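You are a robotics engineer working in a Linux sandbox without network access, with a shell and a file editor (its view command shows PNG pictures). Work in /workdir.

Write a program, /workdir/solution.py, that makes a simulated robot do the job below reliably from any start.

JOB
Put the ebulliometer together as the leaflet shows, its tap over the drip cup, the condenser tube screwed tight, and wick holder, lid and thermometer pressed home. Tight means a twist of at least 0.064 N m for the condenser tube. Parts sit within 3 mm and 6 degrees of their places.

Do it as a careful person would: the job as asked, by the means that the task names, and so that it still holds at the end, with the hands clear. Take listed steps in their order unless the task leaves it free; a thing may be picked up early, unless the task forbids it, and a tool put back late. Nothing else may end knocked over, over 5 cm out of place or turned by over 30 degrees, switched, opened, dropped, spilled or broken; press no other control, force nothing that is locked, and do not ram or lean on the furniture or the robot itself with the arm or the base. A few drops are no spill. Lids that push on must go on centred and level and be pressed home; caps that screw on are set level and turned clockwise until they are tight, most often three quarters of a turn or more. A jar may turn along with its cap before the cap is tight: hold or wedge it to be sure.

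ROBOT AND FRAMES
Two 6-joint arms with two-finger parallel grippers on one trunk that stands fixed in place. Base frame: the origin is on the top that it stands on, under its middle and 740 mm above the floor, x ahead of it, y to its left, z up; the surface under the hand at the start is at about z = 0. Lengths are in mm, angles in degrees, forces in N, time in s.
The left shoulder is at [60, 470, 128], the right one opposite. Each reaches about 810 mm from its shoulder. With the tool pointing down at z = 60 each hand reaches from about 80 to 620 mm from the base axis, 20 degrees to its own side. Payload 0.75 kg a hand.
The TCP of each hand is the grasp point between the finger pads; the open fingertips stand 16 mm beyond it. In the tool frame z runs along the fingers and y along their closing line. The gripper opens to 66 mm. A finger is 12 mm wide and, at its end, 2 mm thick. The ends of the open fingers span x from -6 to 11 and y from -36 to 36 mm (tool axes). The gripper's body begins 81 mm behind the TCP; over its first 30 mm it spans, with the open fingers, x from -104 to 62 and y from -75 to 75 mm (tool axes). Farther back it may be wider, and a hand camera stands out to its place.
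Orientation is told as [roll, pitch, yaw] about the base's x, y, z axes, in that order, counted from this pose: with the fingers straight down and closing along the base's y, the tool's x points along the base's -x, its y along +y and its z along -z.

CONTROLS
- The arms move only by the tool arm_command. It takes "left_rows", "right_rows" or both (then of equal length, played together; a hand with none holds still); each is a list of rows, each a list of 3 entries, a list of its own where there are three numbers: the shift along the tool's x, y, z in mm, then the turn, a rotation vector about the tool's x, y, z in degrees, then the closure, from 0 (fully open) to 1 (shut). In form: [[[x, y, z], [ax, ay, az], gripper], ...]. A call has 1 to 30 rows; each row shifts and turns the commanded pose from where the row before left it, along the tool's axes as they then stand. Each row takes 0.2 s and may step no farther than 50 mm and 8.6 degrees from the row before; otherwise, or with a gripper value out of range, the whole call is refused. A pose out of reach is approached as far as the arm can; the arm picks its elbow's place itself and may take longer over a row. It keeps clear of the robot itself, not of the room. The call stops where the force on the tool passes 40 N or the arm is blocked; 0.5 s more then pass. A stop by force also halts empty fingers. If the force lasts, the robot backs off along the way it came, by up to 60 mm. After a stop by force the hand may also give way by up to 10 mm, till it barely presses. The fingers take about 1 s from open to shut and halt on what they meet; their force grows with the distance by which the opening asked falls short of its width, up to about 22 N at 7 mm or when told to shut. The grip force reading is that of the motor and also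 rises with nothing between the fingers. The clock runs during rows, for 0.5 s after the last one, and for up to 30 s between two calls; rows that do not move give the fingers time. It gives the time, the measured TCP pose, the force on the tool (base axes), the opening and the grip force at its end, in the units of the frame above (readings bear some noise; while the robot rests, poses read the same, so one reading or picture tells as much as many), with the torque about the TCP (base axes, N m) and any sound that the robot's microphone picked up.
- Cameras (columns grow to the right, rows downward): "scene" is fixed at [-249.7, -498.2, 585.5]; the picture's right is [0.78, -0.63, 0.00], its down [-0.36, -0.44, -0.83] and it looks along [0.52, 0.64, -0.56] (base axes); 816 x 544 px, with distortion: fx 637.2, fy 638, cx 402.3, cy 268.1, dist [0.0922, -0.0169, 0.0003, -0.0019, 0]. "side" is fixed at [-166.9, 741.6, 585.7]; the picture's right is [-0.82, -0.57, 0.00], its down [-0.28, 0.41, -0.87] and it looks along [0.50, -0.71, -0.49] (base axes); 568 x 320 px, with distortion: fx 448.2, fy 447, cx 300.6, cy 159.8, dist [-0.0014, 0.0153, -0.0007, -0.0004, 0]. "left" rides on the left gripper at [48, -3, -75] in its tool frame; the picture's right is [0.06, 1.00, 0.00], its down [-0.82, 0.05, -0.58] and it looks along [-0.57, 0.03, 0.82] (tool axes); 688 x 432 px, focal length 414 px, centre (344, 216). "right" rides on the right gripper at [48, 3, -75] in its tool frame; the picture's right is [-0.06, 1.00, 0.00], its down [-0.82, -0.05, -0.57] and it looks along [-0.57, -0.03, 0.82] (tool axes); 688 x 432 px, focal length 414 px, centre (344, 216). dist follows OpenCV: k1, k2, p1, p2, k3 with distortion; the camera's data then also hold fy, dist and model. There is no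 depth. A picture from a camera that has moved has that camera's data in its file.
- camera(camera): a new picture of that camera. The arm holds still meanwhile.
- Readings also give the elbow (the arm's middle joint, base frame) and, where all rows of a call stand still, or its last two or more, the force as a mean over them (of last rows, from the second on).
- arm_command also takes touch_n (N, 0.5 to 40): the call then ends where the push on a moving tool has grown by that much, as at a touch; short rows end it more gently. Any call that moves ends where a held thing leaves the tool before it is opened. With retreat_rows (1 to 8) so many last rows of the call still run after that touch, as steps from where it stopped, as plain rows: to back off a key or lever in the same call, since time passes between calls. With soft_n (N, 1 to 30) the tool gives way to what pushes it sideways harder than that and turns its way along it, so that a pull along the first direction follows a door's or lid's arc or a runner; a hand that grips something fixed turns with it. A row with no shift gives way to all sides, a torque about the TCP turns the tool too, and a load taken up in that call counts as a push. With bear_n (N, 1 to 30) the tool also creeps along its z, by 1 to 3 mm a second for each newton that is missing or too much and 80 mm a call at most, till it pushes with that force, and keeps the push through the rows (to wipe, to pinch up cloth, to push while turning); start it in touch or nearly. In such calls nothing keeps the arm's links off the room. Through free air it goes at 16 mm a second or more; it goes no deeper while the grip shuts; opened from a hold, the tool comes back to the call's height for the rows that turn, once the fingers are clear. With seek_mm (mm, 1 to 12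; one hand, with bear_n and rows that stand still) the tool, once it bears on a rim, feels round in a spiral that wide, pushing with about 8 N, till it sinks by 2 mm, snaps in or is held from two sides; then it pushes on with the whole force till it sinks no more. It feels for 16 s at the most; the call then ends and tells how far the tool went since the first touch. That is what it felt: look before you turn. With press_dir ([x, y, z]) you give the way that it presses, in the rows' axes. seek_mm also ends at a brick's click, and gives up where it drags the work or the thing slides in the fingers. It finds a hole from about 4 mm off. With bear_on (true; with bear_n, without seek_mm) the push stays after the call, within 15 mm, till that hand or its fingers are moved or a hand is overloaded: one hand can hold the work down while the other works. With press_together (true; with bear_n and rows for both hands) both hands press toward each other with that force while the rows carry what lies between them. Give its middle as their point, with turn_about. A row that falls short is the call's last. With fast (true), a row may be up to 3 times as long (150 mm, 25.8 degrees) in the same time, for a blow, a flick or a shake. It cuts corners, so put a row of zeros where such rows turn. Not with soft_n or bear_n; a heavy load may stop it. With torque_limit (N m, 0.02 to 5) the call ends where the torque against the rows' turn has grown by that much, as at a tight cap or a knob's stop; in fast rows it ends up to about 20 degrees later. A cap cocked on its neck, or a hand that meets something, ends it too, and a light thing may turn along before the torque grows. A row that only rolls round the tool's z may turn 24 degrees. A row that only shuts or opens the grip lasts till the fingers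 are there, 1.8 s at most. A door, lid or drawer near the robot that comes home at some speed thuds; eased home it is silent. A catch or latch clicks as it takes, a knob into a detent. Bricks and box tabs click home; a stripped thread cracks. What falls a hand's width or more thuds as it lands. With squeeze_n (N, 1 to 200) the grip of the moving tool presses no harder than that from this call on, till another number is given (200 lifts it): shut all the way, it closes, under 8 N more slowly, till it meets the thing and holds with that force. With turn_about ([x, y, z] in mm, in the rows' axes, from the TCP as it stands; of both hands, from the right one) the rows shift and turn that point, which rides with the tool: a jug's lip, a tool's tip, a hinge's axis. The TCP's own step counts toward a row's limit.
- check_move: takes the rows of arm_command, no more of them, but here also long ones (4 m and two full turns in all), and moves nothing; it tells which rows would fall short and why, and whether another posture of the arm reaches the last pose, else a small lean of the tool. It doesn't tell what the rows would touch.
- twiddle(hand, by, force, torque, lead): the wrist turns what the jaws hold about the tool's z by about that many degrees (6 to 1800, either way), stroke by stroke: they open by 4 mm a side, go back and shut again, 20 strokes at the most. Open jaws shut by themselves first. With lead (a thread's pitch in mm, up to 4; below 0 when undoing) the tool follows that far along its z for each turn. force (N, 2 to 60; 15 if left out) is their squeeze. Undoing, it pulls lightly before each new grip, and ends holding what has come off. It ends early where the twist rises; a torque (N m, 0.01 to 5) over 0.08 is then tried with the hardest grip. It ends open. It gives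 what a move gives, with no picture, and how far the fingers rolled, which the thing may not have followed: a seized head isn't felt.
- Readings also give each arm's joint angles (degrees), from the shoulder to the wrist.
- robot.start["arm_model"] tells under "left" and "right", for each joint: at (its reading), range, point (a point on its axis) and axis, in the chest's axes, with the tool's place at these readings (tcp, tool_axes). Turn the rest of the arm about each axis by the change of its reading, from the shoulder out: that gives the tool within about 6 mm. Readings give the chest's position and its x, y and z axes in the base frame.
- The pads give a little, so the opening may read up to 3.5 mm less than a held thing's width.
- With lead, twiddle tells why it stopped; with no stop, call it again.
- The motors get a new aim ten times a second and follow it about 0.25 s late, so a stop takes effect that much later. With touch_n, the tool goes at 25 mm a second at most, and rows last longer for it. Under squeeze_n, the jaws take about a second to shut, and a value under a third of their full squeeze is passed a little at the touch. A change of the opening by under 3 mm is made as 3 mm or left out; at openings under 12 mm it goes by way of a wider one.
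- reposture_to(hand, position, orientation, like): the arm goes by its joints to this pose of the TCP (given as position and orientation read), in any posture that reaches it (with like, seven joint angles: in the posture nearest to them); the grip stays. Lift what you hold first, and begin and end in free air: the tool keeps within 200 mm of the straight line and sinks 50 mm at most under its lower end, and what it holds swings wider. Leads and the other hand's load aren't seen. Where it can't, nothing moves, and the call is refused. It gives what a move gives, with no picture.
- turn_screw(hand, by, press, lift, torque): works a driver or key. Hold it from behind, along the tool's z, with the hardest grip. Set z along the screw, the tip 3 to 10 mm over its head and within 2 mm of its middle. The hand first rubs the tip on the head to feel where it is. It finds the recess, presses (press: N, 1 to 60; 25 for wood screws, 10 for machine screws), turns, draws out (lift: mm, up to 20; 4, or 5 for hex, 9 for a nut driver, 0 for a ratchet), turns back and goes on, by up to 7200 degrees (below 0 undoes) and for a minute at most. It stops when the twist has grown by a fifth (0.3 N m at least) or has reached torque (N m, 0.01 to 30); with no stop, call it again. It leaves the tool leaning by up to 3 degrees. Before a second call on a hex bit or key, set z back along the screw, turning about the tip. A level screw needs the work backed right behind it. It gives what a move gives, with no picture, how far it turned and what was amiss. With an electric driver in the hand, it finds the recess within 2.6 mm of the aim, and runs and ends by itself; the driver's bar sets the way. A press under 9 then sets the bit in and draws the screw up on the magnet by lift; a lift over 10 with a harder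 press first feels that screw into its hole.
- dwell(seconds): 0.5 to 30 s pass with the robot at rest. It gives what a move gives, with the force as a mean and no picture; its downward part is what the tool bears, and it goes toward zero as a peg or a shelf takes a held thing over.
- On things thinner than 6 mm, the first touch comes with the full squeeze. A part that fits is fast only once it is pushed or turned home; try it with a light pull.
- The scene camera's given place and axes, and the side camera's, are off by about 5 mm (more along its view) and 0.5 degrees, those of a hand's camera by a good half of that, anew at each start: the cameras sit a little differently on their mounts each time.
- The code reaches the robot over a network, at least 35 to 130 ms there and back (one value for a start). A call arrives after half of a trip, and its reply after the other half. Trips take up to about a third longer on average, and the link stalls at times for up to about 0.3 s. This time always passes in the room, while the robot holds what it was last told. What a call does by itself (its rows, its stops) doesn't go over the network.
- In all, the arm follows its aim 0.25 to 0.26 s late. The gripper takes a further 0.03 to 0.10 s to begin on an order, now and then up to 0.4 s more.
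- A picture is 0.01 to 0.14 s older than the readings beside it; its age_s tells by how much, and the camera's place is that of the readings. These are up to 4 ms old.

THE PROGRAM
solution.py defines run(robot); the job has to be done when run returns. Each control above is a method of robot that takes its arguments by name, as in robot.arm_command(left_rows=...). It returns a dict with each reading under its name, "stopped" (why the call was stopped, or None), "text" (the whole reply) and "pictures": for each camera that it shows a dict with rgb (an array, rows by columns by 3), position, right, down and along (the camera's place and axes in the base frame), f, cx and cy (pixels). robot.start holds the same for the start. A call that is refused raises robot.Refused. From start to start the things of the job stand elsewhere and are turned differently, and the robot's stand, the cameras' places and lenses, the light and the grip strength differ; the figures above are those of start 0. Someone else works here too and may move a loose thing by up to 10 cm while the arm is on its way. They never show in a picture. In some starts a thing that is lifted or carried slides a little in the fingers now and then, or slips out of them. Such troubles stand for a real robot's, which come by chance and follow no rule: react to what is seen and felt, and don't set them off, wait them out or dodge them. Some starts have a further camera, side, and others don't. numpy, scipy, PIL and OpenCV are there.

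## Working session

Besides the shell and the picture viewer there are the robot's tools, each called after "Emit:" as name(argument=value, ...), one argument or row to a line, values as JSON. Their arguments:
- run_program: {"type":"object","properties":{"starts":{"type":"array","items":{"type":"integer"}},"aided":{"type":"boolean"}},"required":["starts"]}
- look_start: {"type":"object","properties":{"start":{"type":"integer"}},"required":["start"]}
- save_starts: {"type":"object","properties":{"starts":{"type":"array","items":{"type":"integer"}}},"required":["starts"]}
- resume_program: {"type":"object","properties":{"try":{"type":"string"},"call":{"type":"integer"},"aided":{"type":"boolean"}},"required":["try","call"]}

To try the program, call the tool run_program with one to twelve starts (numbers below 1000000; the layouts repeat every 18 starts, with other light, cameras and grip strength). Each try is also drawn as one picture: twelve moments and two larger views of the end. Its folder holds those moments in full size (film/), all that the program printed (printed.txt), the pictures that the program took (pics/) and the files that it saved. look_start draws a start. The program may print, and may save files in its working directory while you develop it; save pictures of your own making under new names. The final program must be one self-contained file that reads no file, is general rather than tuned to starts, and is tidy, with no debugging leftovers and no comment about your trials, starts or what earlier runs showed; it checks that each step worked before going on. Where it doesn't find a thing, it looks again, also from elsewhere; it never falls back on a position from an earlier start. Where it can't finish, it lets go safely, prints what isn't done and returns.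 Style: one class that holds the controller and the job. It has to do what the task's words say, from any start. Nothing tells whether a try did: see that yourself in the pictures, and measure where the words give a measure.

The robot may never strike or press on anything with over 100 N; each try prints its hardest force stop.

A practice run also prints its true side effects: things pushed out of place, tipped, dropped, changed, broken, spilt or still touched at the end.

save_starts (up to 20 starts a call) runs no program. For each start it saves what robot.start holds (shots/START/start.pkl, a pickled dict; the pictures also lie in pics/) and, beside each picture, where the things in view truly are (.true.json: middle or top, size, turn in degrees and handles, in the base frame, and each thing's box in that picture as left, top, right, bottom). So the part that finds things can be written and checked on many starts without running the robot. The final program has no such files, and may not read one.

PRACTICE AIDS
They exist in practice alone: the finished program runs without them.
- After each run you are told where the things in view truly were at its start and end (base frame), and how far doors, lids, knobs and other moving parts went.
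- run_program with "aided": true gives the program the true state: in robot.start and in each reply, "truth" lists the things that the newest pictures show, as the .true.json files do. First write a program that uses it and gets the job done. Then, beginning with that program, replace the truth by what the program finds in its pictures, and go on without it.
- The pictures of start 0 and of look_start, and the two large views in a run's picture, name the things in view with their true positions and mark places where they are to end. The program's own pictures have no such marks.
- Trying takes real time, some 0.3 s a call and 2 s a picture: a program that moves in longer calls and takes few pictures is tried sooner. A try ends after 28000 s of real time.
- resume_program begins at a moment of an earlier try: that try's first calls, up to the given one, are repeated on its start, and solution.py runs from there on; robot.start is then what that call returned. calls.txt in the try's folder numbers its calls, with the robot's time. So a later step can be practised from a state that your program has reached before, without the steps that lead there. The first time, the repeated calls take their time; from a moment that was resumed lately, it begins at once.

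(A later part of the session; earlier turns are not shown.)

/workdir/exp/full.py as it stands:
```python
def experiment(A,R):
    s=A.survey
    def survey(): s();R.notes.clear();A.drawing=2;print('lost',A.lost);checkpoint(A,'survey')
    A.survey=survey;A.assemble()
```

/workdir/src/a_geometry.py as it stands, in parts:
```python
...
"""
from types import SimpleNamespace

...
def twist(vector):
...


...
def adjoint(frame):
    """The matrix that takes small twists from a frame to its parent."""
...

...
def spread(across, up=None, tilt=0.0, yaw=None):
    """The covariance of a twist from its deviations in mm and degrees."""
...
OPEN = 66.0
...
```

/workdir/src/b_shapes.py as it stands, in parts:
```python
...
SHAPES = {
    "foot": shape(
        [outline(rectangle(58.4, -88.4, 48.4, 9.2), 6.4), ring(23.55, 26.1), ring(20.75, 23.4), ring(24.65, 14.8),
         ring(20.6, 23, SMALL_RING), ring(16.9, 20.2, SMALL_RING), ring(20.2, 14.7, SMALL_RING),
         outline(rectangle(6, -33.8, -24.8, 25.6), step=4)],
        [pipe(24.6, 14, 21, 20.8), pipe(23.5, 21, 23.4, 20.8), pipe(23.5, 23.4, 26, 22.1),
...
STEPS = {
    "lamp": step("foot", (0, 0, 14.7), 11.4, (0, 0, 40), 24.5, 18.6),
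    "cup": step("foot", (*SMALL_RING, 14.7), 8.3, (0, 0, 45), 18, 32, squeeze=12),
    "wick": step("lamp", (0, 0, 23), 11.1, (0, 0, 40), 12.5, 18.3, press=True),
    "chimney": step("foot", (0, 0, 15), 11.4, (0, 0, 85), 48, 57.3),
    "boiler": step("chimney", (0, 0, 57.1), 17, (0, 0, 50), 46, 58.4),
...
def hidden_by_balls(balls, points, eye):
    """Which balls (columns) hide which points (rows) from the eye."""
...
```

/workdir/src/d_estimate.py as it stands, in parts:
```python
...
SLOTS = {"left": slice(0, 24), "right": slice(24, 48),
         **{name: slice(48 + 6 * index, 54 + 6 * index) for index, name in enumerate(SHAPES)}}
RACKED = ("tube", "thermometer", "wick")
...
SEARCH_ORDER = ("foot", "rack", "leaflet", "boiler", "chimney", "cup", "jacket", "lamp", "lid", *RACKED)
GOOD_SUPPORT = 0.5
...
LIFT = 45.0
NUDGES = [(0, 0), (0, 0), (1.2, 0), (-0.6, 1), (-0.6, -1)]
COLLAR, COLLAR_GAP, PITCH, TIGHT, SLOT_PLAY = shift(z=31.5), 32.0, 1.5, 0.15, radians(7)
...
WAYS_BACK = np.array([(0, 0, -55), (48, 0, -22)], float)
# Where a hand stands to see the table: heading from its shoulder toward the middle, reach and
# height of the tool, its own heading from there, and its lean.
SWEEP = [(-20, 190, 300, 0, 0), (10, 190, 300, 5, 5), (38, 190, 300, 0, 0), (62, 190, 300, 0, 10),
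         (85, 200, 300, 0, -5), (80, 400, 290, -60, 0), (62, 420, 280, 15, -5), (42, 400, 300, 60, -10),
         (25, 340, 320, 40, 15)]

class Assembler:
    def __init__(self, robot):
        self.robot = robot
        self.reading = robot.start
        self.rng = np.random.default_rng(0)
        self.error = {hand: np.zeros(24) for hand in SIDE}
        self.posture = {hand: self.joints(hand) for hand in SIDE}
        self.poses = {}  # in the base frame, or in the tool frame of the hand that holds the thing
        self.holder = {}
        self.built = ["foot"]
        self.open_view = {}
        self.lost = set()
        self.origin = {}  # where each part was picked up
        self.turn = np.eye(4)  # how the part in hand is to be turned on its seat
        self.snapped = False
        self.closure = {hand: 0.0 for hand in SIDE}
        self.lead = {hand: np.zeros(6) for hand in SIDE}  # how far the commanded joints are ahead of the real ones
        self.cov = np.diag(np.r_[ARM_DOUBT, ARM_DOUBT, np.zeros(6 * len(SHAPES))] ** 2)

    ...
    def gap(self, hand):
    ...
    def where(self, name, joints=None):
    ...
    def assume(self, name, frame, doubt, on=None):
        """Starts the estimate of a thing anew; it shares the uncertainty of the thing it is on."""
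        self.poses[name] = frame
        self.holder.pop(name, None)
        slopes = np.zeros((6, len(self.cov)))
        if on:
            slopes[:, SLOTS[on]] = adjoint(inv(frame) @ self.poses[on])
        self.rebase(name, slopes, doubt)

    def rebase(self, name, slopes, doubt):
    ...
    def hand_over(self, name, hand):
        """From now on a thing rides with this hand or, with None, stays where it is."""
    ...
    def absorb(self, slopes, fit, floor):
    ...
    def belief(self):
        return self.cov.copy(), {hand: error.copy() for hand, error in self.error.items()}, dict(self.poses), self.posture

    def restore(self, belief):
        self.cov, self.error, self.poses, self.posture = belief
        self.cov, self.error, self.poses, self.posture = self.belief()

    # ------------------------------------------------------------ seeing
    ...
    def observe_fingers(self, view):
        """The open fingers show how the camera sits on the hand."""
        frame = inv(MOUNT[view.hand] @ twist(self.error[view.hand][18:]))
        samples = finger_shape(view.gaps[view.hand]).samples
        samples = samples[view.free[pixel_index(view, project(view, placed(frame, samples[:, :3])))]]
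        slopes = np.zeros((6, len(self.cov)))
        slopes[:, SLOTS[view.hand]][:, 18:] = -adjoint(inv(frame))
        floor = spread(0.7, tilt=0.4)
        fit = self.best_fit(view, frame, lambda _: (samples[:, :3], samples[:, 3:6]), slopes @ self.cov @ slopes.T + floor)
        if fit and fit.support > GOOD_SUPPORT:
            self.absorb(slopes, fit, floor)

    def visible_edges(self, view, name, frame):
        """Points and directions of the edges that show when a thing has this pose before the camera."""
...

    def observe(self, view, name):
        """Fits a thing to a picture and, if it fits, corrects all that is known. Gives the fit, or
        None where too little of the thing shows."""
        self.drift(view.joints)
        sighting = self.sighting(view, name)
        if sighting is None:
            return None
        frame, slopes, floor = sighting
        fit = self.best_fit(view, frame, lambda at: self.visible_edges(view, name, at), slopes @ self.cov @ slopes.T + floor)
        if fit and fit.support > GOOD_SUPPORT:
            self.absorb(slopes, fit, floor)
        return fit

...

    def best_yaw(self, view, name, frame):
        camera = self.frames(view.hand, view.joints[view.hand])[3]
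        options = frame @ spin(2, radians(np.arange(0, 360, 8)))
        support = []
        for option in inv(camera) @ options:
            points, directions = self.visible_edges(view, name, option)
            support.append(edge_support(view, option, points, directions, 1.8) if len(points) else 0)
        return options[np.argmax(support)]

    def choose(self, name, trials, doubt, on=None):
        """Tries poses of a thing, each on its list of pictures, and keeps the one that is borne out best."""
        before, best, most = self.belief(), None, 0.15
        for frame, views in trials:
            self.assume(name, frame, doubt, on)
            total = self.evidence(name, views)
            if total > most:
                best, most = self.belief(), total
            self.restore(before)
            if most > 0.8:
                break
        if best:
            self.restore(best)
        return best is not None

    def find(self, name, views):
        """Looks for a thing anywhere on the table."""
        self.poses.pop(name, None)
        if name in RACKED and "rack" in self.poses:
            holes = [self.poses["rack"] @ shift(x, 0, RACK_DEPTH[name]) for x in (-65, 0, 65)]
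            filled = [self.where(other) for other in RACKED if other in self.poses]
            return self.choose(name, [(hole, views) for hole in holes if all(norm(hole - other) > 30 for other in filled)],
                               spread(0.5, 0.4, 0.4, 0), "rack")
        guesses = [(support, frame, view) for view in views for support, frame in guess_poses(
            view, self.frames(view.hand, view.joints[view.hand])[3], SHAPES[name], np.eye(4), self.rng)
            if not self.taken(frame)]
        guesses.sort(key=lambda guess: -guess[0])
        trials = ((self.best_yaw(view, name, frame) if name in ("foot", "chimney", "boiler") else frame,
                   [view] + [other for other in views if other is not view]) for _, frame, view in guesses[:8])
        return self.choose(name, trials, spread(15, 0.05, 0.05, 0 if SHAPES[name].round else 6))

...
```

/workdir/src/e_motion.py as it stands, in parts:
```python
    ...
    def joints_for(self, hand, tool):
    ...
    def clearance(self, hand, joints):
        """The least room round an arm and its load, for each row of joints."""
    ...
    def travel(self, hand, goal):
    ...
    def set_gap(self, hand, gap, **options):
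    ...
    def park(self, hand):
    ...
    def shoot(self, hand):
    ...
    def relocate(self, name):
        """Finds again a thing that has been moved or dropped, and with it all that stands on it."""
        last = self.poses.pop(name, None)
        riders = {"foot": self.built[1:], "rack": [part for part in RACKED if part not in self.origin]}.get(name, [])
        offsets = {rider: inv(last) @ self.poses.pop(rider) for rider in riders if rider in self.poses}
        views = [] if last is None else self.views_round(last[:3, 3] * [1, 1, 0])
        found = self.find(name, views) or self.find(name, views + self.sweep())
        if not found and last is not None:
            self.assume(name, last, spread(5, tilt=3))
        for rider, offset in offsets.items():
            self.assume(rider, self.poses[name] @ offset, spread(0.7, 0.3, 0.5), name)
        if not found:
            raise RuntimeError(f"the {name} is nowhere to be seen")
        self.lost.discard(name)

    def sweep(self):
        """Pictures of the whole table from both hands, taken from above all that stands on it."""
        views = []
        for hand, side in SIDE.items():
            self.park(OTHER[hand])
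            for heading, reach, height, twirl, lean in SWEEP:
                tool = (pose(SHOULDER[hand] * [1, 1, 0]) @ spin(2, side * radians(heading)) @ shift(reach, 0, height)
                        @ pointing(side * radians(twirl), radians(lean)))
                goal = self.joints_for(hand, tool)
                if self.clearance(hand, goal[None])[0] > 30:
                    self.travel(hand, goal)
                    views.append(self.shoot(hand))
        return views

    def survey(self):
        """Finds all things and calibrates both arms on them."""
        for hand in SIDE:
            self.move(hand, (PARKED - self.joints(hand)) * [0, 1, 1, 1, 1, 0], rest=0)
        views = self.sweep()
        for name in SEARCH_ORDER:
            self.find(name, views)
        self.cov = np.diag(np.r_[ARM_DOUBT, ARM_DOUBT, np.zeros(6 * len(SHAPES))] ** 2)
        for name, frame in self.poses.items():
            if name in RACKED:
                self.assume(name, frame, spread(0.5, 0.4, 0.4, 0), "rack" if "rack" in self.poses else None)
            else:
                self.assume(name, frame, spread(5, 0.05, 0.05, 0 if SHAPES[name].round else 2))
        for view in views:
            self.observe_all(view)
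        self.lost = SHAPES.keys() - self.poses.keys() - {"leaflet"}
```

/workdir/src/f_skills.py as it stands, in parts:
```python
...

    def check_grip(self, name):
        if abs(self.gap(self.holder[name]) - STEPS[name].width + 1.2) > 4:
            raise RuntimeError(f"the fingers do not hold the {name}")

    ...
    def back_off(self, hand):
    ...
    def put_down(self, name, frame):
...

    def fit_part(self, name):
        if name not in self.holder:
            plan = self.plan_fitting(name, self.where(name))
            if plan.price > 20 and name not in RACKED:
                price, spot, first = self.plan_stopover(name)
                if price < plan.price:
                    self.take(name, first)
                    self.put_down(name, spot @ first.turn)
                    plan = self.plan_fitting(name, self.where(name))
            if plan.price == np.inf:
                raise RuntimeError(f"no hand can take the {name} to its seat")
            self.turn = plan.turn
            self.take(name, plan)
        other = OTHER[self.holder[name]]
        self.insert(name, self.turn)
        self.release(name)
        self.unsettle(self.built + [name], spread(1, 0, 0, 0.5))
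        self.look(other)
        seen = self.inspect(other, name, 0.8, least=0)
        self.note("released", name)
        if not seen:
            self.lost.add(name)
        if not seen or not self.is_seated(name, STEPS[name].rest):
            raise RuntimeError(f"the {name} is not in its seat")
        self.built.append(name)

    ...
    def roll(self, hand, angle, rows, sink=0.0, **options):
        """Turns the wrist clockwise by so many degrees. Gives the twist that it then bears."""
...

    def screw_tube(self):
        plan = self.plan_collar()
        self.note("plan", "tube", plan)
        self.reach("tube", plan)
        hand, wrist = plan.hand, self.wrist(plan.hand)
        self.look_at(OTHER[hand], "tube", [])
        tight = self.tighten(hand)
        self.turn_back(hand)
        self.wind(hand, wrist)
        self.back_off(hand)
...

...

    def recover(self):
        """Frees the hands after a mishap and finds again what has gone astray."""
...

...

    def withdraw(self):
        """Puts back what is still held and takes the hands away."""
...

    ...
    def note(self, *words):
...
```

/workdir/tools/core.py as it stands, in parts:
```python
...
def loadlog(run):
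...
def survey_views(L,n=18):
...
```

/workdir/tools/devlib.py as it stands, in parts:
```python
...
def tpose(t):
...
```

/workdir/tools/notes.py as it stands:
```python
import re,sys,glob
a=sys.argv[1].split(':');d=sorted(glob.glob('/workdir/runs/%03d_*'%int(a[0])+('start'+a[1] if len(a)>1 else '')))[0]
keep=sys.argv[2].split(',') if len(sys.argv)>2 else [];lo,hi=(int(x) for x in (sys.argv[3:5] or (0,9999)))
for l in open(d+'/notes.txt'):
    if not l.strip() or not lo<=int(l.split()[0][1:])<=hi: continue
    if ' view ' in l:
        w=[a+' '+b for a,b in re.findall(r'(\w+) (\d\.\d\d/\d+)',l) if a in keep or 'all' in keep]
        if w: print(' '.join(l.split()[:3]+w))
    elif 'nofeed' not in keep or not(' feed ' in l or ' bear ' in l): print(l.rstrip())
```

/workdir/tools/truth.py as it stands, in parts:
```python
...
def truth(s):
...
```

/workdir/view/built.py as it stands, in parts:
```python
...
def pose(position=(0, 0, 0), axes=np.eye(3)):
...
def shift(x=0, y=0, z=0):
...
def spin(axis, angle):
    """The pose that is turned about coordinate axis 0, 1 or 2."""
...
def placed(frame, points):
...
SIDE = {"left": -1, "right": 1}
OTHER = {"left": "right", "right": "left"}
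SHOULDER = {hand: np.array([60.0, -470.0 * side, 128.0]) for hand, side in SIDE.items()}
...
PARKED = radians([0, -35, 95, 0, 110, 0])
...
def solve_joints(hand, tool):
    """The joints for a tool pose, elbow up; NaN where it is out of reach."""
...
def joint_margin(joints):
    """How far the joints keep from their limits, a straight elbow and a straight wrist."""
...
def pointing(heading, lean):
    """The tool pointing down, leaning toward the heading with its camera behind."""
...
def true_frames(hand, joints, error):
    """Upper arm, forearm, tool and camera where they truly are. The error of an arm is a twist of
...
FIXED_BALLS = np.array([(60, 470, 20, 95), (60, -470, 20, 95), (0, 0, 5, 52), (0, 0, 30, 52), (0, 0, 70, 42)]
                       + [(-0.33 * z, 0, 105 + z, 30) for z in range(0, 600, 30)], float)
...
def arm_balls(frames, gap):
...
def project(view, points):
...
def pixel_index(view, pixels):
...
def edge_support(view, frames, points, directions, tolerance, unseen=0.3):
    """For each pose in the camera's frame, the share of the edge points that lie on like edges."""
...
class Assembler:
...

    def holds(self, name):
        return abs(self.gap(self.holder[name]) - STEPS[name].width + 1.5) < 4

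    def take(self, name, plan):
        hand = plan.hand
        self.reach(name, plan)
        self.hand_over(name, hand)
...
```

```bash
cd /workdir && python3 tools/truth.py && ls runs/016_start0 runs/016_start3 | head -60 && python3 tools/notes.py 16:0 chim,nofeed | grep -n -i chim | head -20
```

```text
0 foot(296,75,-175) lamp(57,181) chim(184,220,87) boil(430,406,84) jack(424,-185) cup(170,126) lid(150,-221) rack(300,-139,-87) leaf(518,74,-87)
1 foot(266,-19,-29) lamp(238,314) chim(199,225,56) boil(352,179,-91) jack(101,-90) cup(443,99) lid(426,-133) rack(383,-289,-85) leaf(598,13,-94)
2 foot(268,20,107) lamp(69,301) chim(422,172,-158) boil(287,284,26) jack(360,-239) cup(54,71) lid(59,-190) rack(280,-241,-80) leaf(584,-80,-91)
3 foot(86,-221,31) lamp(399,134) chim(267,260,-65) boil(284,170,87) jack(398,-199) cup(39,80) lid(199,-60) rack(285,-237,-94)
4 foot(298,221,-21) lamp(286,70) chim(107,147,40) boil(305,504,62) jack(48,229) cup(323,589) lid(494,-184) leaf(532,300,-88) rack(317,-151,-80)
5 foot(201,195,-144) lamp(162,-1) chim(382,187,-94) boil(366,303,-90) jack(386,43) cup(279,340) lid(159,-236) rack(335,-110,-108) leaf(598,204,-92)
6 foot(295,37,-137) lamp(423,199) chim(246,241,-15) boil(255,372,102) jack(81,-23) cup(136,275) lid(461,-220) rack(264,-180,-104) leaf(619,125,-82)
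7 foot(291,-119,55) lamp(258,271) chim(111,23,50) boil(274,51,5) jack(97,-179) cup(354,120) lid(73,-106) rack(394,-363,-86) leaf(583,-83,-80)
8 foot(208,-5,-133) lamp(394,98) chim(83,255,-33) boil(372,250,-84) jack(38,-261) cup(230,344) lid(261,-240) rack(379,-177,-71) leaf(572,0,-83)
9 foot(203,-34,110) lamp(54,-184) chim(256,244,-171) boil(377,271,18) jack(214,-244) cup(165,331) lid(118,105) rack(396,-122,-108) leaf(572,-83,-87)
10 foot(209,-12,-78) lamp(139,-154) chim(206,252,-92) boil(361,270,107) jack(296,-211) cup(397,169) lid(346,-35) rack(393,-189,-101) leaf(565,62,-94)
11 foot(345,61,-177) lamp(426,327) chim(187,166,-133) boil(349,279,-172) jack(199,-37) cup(257,287) lid(128,-145) rack(427,-164,-108) leaf(626,197,-82)
12 foot(200,-97,67) lamp(416,-88) chim(468,84,-94) boil(381,231,-132) jack(332,59) cup(268,110) lid(462,-179) rack(302,-327,-70) leaf(634,-69,-85)
13 foot(181,-122,73) lamp(163,40) chim(214,261,157) boil(374,17,-165) jack(227,-448) cup(458,177) lid(288,6) rack(366,-257,-106) leaf(632,-149,-100)
14 foot(267,-84,-179) lamp(184,40) chim(107,211,-150) boil(332,178,-139) jack(116,-231) cup(441,178) lid(273,-267) rack(390,-272,-116) leaf(644,12,-85)
15 foot(358,-147,0) lamp(157,59) chim(228,247,-159) boil(436,9,-153) jack(233,-517) cup(375,132) lid(166,-289) rack(435,-356,-104)
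16 foot(246,17,140) lamp(243,333) chim(443,21,-106) boil(425,167,138) jack(222,-149) cup(232,197) lid(365,-192) rack(370,-346,-66) leaf(608,23,-91)
17 foot(345,58,-179) lamp(516,288) chim(20,203,121) boil(301,392,104) jack(108,155) cup(385,210) lid(135,-144) rack(382,-137,-101) leaf(569,-10,-95)
runs/016_start0:
calls.txt
film
film.png
log.pkl
notes.txt
pics
printed.txt
records.pkl
solution.py
state_131.pkl
state_181.pkl
state_40.pkl
state_87.pkl

runs/016_start3:
calls.txt
film
film.png
log.pkl
notes.txt
pics
printed.txt
records.pkl
solution.py
state_150.pkl
state_207.pkl
state_253.pkl
state_305.pkl
state_355.pkl
state_40.pkl
state_409.pkl
state_466.pkl
state_519.pkl
state_571.pkl
state_93.pkl
3:#56 view r chim 0.68/37
5:#58 view r chim 0.29/19
6:#61 view r chim 0.76/31
9:#87 view r chim 0.57/171
13:#103 view r chim 0.63/183
15:#105 view r chim 0.64/182
16:#108 view r chim 0.88/19
17:#112 view r chim 0.91/27
19:#122 view r chim 0.91/29
21:#128 view r chim 0.90/30
22:#131 view r chim 0.75/73
27:#157 view l chim 0.72/46
29:#166 view l chim 0.73/44
32:#170 view l chim 0.69/43
34:#176 view l chim 0.70/43
37:#181 342s plan chimney left lean 30 price 5.7 way [  0.   0. -55.]
38:#185 view l chim 0.75/130
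39:#190 view l chim 0.66/147
40:#196 view l chim 0.68/115
41:#198 view r chim 0.61/182
```

```bash
cd /workdir && export OMP_NUM_THREADS=1 && python3 tools/zoom.py 16:0 chimney 6 250 60 87 103 185 190 196 198
```

```text
(no output)
```

View /workdir/view/a.png

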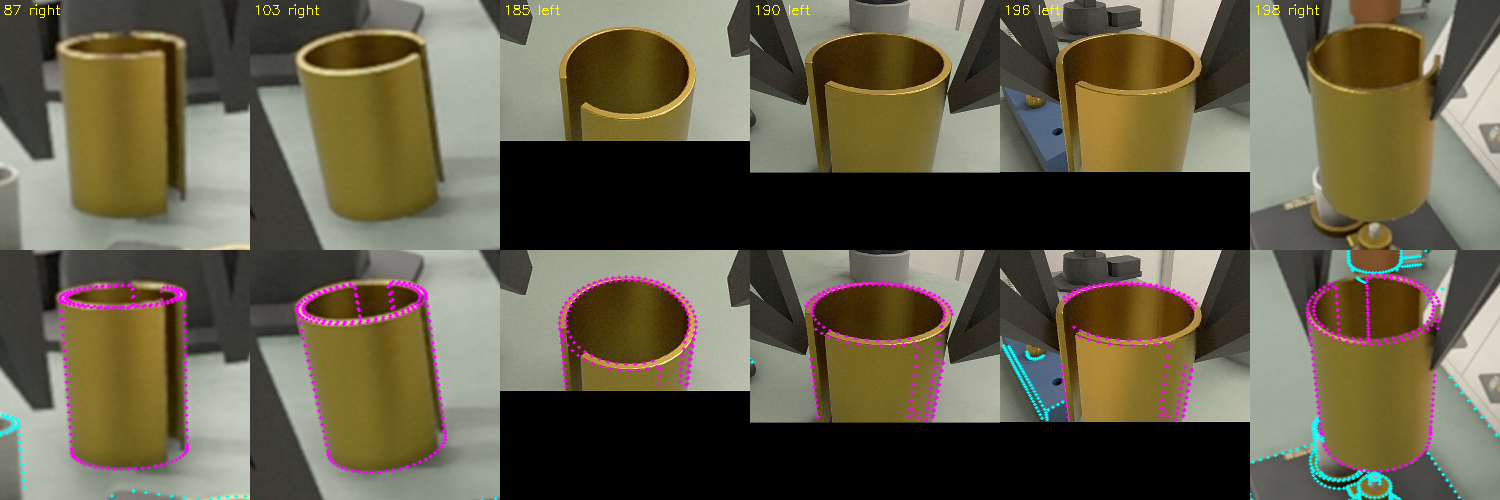

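```bash
cd /workdir && export OMP_NUM_THREADS=1 && cat > tools/t4.py <<'EOF'
# coverage of the sweep
exec(open('tools/core.py').read())
L=loadlog('16:2');A,V,T=survey_views(L,1);v0=V[0]
def cover(sweep,verbose=True):
    xs=np.arange(-40,660,20);ys=np.arange(-660,661,20);G=np.array([(x,y,15) for x in xs for y in ys],float);cnt=np.zeros(len(G),int)
    for hand,side in SIDE.items():
        for heading,reach,height,twirl,lean in sweep:
            tool=(pose(SHOULDER[hand]*[1,1,0])@spin(2,side*radians(heading))@shift(reach,0,height)@pointing(side*radians(twirl),radians(lean)))
            q=solve_joints(hand,tool);fr=true_frames(hand,q,np.zeros(24));cam=fr[3]
            b=arm_balls(fr,66);ob=np.vstack([FIXED_BALLS,arm_balls(true_frames(OTHER[hand],PARKED,np.zeros(24)),66)])
            room=(norm(b[:,None,:3]-ob[None,:,:3],axis=2)-b[:,None,3]-ob[None,:,3]).min()
            if hand=='left' and verbose: print((heading,reach,height,twirl,lean),np.degrees(q).round(),'margin %.0f room %.0f'%(np.degrees(joint_margin(q)),room))
            if joint_margin(q)<0: continue
            ok=np.ones(len(G),bool)
            for d in [(22,0,0),(-22,0,0),(0,22,0),(0,-22,0)]:
                p=placed(inv(cam),G+d);u=project(v0,p);u[:,0]=u[:,0] if hand=='left' else 687-u[:,0]
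                ok&=(p[:,2]>50)&v0.free[pixel_index(v0,u)]&(norm(p,axis=1)<560)
            ok&=~hidden_by_balls(np.vstack([ob,b[:9]]),G,cam[:3,3]).any(1)
            cnt+=ok
    C=cnt.reshape(len(xs),len(ys))
    for i in range(len(xs)-1,-1,-1):
        print('%4d '%xs[i]+''.join('#' if min(np.hypot(xs[i]-60,abs(y)-470)-95,np.hypot(xs[i],y)-52)<0 else '.' if c==0 else str(min(c,9)) for c,y in zip(C[i][::-1],ys[::-1])))
if __name__=='__main__': cover(SWEEP)
EOF
python3 tools/t4.py
```

```text
(-20, 190, 300, 0, 0) [-20. -30. 104.  -0. 106.  -0.] margin 16 room 88
(10, 190, 300, 5, 5) [  9. -33. 106.   0. 102.  -5.] margin 20 room 86
(38, 190, 300, 0, 0) [ 38. -30. 104.  -0. 106.   0.] margin 16 room 88
(62, 190, 300, 0, 10) [ 62. -36. 109.   0.  98.   0.] margin 24 room 84
(85, 200, 300, 0, -5) [ 85. -25. 101.   0. 109.   0.] margin 13 room 90
(80, 400, 290, -60, 0) [ 80.  10.  65.  -0. 105.  60.] margin 17 room 93
(62, 420, 280, 15, -5) [ 63.  18.  56.  -1. 111. -15.] margin 11 room 91
(42, 400, 300, 60, -10) [ 46.  15.  57.  -9. 114. -59.] margin 8 room 92
(25, 340, 320, 40, 15) [ 19.  -9.  83.  11.  95. -44.] margin 27 room 94
 640 ................11111.........................11111................
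 620 .................1111....1121.........1211....1111.................
 600 ......11211111...1111...112211.......112211...1111...11111211......
 580 .1111112211111111111111.1221111.....1111221.1111111111111122111111.
 560 1111111221111111113321112221111.....1111222111233111111111221111111
 540 11111111211111111123332122211111...11111222123332111111111211111111
 520 11111111211111111223333443121111...11112134433332211111111211111111
 500 111111112111111112223334444211111.111112444433322211111111211111111
 480 1111111121111111132233344466332232322336644433322311111111211111111
 460 1111111211111111233223344566644442444466654433223321111111121111111
 440 1111111221111111233222344477866556556687744432223321111111221111111
 420 2211111221111112243212344679987656567899764432123422111111221111122
 400 2222112232111112443212345679988666668899765432123442111112322112222
 380 2222222332211122442222355679998868688999765532222442211122332222222
 360 2222222332221223442233335779987886887899775333322443221222332222222
 340 1222222233233233232343335779988778778899775333432323323323322222221
 320 1111112222333222234344344678877778777788764434434322223332222111111
 300 1111111111122222225455554667877798977787664555545222222211111111111
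 280 .11111111....11122466555545688779997788654555566422111....11111111.
 260 111111........111125565533567879999978765335565521111........111111
 240 1111............11245553224668999999986642235554211............1111
 220 11...............114554333456899999998654333455411...............11
 200 ..................1235533345679999999765433355321..................
 180 ...................13454344445789898754444345431...................
 160 ...................12453322235555655553222335421...................
 140 .......######.......222333323455545554323333222.......######.......
 120 ......########......222244433554222455334442222......########......
 100 ......########......112133431223323322134331211......########......
  80 .....##########.....111112221223323322122211111.....##########.....
  60 .....##########.....111112222223343322222211111.....##########.....
  40 .....##########.....111111222321###123222111111.....##########.....
  20 ......########......11111112221#####12221111111......########......
   0 ......########.......1111.12222#####22221.1111.......########......
 -20 .......######........111....122#####221....111........######.......
 -40 .....................1..........###..........1.....................
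```

```bash
cd /workdir && export OMP_NUM_THREADS=1 && cat > tools/t5.py <<'EOF'
exec(open('tools/core.py').read())
L=loadlog('16:2');A,V,T=survey_views(L,1);v0=V[0]
xs=np.arange(-20,600,20);ys=np.arange(-640,641,20);G=np.array([(x,y,15) for x in xs for y in ys],float)
valid=np.minimum(np.hypot(G[:,0]-60,abs(G[:,1])-470)-120,np.hypot(G[:,0],G[:,1])-70)>0
W=valid*np.where((abs(G[:,1])<380)&(G[:,0]<520)&(G[:,0]>10),1,np.where((G[:,0]>150)&(G[:,0]<500),.5,.15))
ob=np.vstack([FIXED_BALLS,arm_balls(true_frames('right',PARKED,np.zeros(24)),66)])
def seen(s):
    heading,reach,height,twirl,lean=s;side=-1
    tool=(pose(SHOULDER['left']*[1,1,0])@spin(2,side*radians(heading))@shift(reach,0,height)@pointing(side*radians(twirl),radians(lean)))
    q=solve_joints('left',tool)
    if joint_margin(q)<radians(8): return None
    fr=true_frames('left',q,np.zeros(24));cam=fr[3];b=arm_balls(fr,66)
    if (norm(b[:,None,:3]-ob[None,:,:3],axis=2)-b[:,None,3]-ob[None,:,3]).min()<60: return None
    ok=np.ones(len(G),bool)
    for d in [(22,0,0),(-22,0,0),(0,22,0),(0,-22,0)]:
        p=placed(inv(cam),G+d);u=project(v0,p);ok&=(p[:,2]>50)&v0.free[pixel_index(v0,u)]
    ok&=~hidden_by_balls(np.vstack([ob,b[:9]]),G,cam[:3,3]).any(1)
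    c=(ok*np.clip((620-norm(p,axis=1))/180,0,1)).reshape(len(xs),len(ys));return (c+c[:,::-1]).ravel()
C={}
for h in range(-40,101,10):
  for r in (190,260,330,400):
    for z in (300,):
      for tw in range(-160,161,20):
        for le in (-10,0,10,20):
            c=seen((h,r,z,tw,le))
            if c is not None: C[h,r,z,tw,le]=c
K=list(C);M=np.array([C[k] for k in K]);print(len(K))
for n in (10,11):
    ch=[]
    for it in range(n*5):
        if len(ch)==n: ch.pop(0)
        tot=M[ch].sum(0);ch.append(int((np.exp(-1.3*(tot+M))@W).argmin()))
    tot=M[ch].sum(0);print(n,np.exp(-1.3*tot)@W,sorted(K[i] for i in ch))
Cc=tot.reshape(len(xs),len(ys));vv=valid.reshape(Cc.shape)
for i in range(len(xs)-1,-1,-1): print('%4d '%xs[i]+''.join('#' if not v else '.' if c<.3 else str(min(int(c+.5),9)) for c,v in zip(Cc[i][:34],vv[i])))
EOF
python3 tools/t5.py
```

```text
3435
10 43.58450288748914 [(-30, 190, 300, 40, -10), (20, 260, 300, -140, -10), (20, 330, 300, 40, -10), (30, 330, 300, 40, -10), (40, 260, 300, -120, -10), (50, 400, 300, -100, -10), (80, 260, 300, -120, -10), (90, 400, 300, -100, -10), (100, 190, 300, -40, -10), (100, 330, 300, -80, -10)]
11 31.40904461481008 [(-40, 190, 300, 60, -10), (20, 260, 300, -140, -10), (20, 330, 300, 40, -10), (20, 400, 300, -100, -10), (30, 330, 300, 40, -10), (40, 260, 300, -120, -10), (60, 330, 300, -60, -10), (70, 400, 300, 160, -10), (80, 260, 300, -120, -10), (90, 400, 300, -100, -10), (100, 330, 300, -80, -10)]
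 580 1111111221.11110110111111222111111
 560 1111111222212221222111112222211121
 540 1111122222211222232222222222222222
 520 2212222332212332232222332222222212
 500 2222233333323332323323333222222222
 480 2222223333333334323333333322333222
 460 2222333333333445534433333333333222
 440 2223333333333345545433333333333222
 420 2223333334333344545544444433343333
 400 2233333333433334545444444444443333
 380 2233333333444344446544444444434444
 360 2233333335555533456555444444433333
 340 2233333344444444545664433334333333
 320 2344433444443344456444443444333444
 300 3433334444433344354443555443334444
 280 3333334444333344344444344433233434
 260 3333344444333444336434334443443434
 240 3333344434444555344534344444445454
 220 2333344433445555443453544445655565
 200 2333344433445545443445543345543343
 180 1223333443334333343445544444444343
 160 112222######2323343344544443344424
 140 11222########333343343454433334464
 120 1111##########33343333445443333565
 100 111############4333333334444433565
  80 111############3443332323344434545
  60 111############3334333233333233###
  40 011############454444333333233####
  20 001############44344333333222#####
   0 000.##########334322232222112#####
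 -20 .00..########2223211111112111#####
```

```bash
cd /workdir && export OMP_NUM_THREADS=1 && cp -r src view/src_ctx3 && python3 - <<'EOF'
import re
def sub(f,a,b,c=1):
    s=open(f).read();assert s.count(a)>=1,(f,a);open(f,'w').write(s.replace(a,b) if c==0 else s.replace(a,b,c))
d='src/d_estimate.py';e='src/e_motion.py';f='src/f_skills.py'
s=open(d).read()
i=s.index('# Where a hand stands to see the table');j=s.index('class Assembler')
s=s[:i]+'''YAWS = spin(2, radians(np.arange(0, 360, 4)))
# Where a hand stands to see the table: heading from its shoulder toward the middle, reach of the
# tool, its own heading from there, and its lean.
SWEEP = np.array([(-40, 190, 60, -10), (20, 330, 40, -10), (30, 340, 40, 15), (20, 400, -100, -10), (20, 260, -140, -10),
                  (40, 260, -120, -10), (80, 260, -120, -10), (100, 330, -80, -10), (90, 400, -100, -10),
                  (60, 330, -60, -10), (70, 400, 160, -10), (62, 190, 0, 10)], float)


'''+s[j:]
open(d,'w').write(s)
sub(d,'''        self.built = ["foot"]
''','''        self.votes = {}  # for each of the YAWS of a thing, how well it has matched the pictures
        self.built = ["foot"]
''')
sub(d,'''        self.holder.pop(name, None)
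        slopes = np.zeros((6, len(self.cov)))
        if on:''','''        self.holder.pop(name, None)
        self.votes[name] = np.zeros(len(YAWS))
        slopes = np.zeros((6, len(self.cov)))
        if on:''')
sub(d,'''        return self.cov.copy(), {hand: error.copy() for hand, error in self.error.items()}, dict(self.poses), self.posture
''','''        return deepcopy((self.cov, self.error, self.poses, self.votes, self.posture))
''')
sub(d,'''        self.cov, self.error, self.poses, self.posture = belief
        self.cov, self.error, self.poses, self.posture = self.belief()
''','''        self.cov, self.error, self.poses, self.votes, self.posture = deepcopy(belief)
''')
sub('src/a_geometry.py','from types import','from copy import deepcopy\nfrom types import')
sub(d,'''    def observe(self, view, name):''','''    def vote(self, view, name, frame):
        """Counts what a picture says for each turn of a thing about its axis, and turns the thing
        if another one than its own is ahead. Tells if it did."""
        tolerance = max(1.5, 0.8 * view.focal / norm(placed(frame, SHAPES[name].centre[None])))
        votes = self.votes[name].copy()
        for index, option in enumerate(frame @ YAWS):
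            points, directions = self.visible_edges(view, name, option)
            if len(points):
                votes[index] += (edge_support(view, option, points, directions, tolerance) - 0.4) * len(points)
        best = votes.argmax() if votes.max() > votes[[-2, -1, 0, 1, 2]].max() + 3 else 0
        self.votes[name] = np.roll(votes - votes.max(), -best).clip(-50)
        if best:
            self.poses[name] = self.poses[name] @ YAWS[best]
            self.rebase(name, adjoint(inv(YAWS[best])) @ np.eye(len(self.cov))[SLOTS[name]], spread(1, 0, 0, 4))
        return best != 0

    def observe(self, view, name, voting=True):''')
sub(d,'''        if fit and fit.support > GOOD_SUPPORT:
            self.absorb(slopes, fit, floor)
        return fit
''','''        if fit and fit.support > 0.4 and voting and name in ("chimney", "boiler") and name not in self.built:
            if self.vote(view, name, frame @ twist(fit.twist)):
                return self.observe(view, name, False)
        if fit and fit.support > GOOD_SUPPORT:
            self.absorb(slopes, fit, floor)
        return fit
''')
s=open(d).read();i=s.index('    def best_yaw');j=s.index('    def choose');s=s[:i]+s[j:];open(d,'w').write(s)
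sub(d,'''        trials = ((self.best_yaw(view, name, frame) if name in ("foot", "chimney", "boiler") else frame,
                   [view] + [other for other in views if other is not view]) for _, frame, view in guesses[:8])
''','''        trials = [(frame, [view] + [other for other in views if other is not view]) for _, frame, view in guesses[:8]]
''')
s=open(e).read();i=s.index('    def sweep');j=s.index('    def survey')
s=s[:i]+'''    def sweep(self, scatter=0.0):
        """Pictures of the whole table from both hands, taken from above all that stands on it."""
        views = []
        for hand, side in SIDE.items():
            self.park(OTHER[hand])
            for heading, reach, twirl, lean in SWEEP + scatter * self.rng.uniform((-10, -40, -30, 0), (10, 10, 30, 25), SWEEP.shape):
                tool = (pose(SHOULDER[hand] * [1, 1, 0]) @ spin(2, side * radians(heading)) @ shift(reach, 0, 300)
                        @ pointing(side * radians(twirl), radians(lean)))
                goal = self.joints_for(hand, tool)
                if hand not in self.holder.values() and joint_margin(goal) > 0 and self.clearance(hand, goal[None])[0] > 30:
                    self.travel(hand, goal)
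                    views.append(self.shoot(hand))
        return views

'''+s[j:];open(e,'w').write(s)
sub(e,'views + self.sweep())','views + self.sweep(1))')
EOF
cat > tools/t6.py <<'EOF'
# survey replay with an old log
exec(open('tools/core.py').read())
for run in sys.argv[2:]:
    L=loadlog(run);A,V,T=survey_views(L,int(sys.argv[1]));A.move=lambda *a,**k:0;A.sweep=lambda *a:V;t0=time.time();A.survey()
    out=[]
    for n in SEARCH_ORDER:
        if n in A.poses and n in T:
            d=inv(T[n])@A.poses[n];out.append('%s %.0f'%(n[:4],norm(d[:3,3]))+('' if SHAPES[n].round else '/%.0f'%np.degrees(np.arctan2(d[1,0],d[0,0]))))
        else: out.append(n+(' MISSING' if n not in A.poses else ' ?'))
    print(run,' '.join(out),'%.0fs'%(time.time()-t0),[(n,int(A.votes[n][5:-4].max())) for n in('chimney','boiler')])
EOF
python3 tools/t6.py 18 16:0 16:3 16:4 16:2
```

```text
16:0 foot 3/0 rack 2/180 leaf 2/-0 boil 3/0 chim 4/0 cup 4 jack 3 lamp 5 lid 3 tube 3 ther 3 wick 3 20s [('chimney', -50), ('boiler', -50)]
16:3 foot 7/1 rack 11/-179 leaf 14/1 boil 10/0 chim 10/1 cup 5 jack 13 lamp 12 lid 8 tube 11 ther 11 wick 10 20s [('chimney', -38), ('boiler', -50)]
16:4 foot 2/0 rack 1/-180 leaf 3/-0 boil 3/0 chim 1/1 cup 4 jack 2 lamp 2 lid 3 tube 1 ther 2 wick 1 19s [('chimney', -50), ('boiler', -50)]
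16:2 foot 2/0 rack 1/-179 leaf 5/0 boil 6/1 chim 6/0 cup 4 jack 2 lamp MISSING lid 1 tube 1 ther 1 wick 1 18s [('chimney', -27), ('boiler', -50)]
```

```bash
cd /workdir && export OMP_NUM_THREADS=1 && cat > tools/ed.py <<'EOF'
def sub(f,a,b,c=1):
    s=open(f).read();assert s.count(a)>=1,(f,a);open(f,'w').write(s.replace(a,b) if c==0 else s.replace(a,b,c))
def cut(f,a,b,new=''):
    s=open(f).read();i=s.index(a);j=s.index(b,i) if b else len(s);open(f,'w').write(s[:i]+new+s[j:])
ga,sh,pi,d,e,f='src/a_geometry.py','src/b_shapes.py','src/c_pictures.py','src/d_estimate.py','src/e_motion.py','src/f_skills.py'
EOF
python3 - <<'EOF'
exec(open('tools/ed.py').read())
sub(f,'''    def check_grip(self, name):
        if abs(self.gap(self.holder[name]) - STEPS[name].width + 1.2) > 4:
''','''    def holds(self, name):
        return abs(self.gap(self.holder[name]) - STEPS[name].width + 1.2) < 4

    def check_grip(self, name):
        if not self.holds(name):
''')
cut(f,'    def recover(self):','    def withdraw','''    def free_hands(self):
        """Opens the hands that hold no loose part, as after a mishap."""
        for name in list(self.holder):
            if name in self.built or not self.holds(name):
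                self.hand_over(name, None)
                if name not in self.built:
                    self.lost.add(name)
        for hand in SIDE:
            if hand not in self.holder.values() and self.gap(hand) < OPEN - 2:
                self.set_gap(hand, min(OPEN, self.gap(hand) + 15))
                self.back_off(hand)

    def prepare(self):
        """Makes a clean start for a step: sets down what is still held and finds what has gone astray."""
        for name, hand in list(self.holder.items()):
            if name in RACKED:
                self.park(hand)
            else:
                self.put_down(name, self.origin[name])
        for name in SEARCH_ORDER:
            if name in self.lost and name not in self.holder:
                self.relocate(name)

    def attempt(self, action, *arguments):
        for _ in range(5):
            try:
                self.free_hands()
                action(*arguments)
                return True
            except (RuntimeError, self.robot.Refused) as trouble:
                print(f"Trying again: {trouble}.")
                self.note("TROUBLE", "", trouble)
        return False

''')
sub(f,'''    def fit_part(self, name):
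''','''    def fit_part(self, name):
        self.prepare()
''')
sub(f,'''    def screw_tube(self):
''','''    def screw_tube(self):
        self.prepare()
''')
sub(f,'''1.3):
            raise''','''1.3):
            self.lost.add("foot")
            raise''')
sub(d,'NUDGES = [(0, 0), (0, 0), (1.2, 0), (-0.6, 1), (-0.6, -1)]','NUDGES = [(0, 0), (0, 0), (1.2, 0), (-1, 0.8)]')
sub('exp/full.py',"R.notes.clear();","R.notes.clear();R.notes.append('#0 survey '+' '.join('%s %.0f'%(n[:4],norm((tpose(R.truth[n])-A.poses[n])[:3,3])) for n in A.poses if n in R.truth));")
EOF
./build.sh exp/full.py
```

```text
(no output)
```

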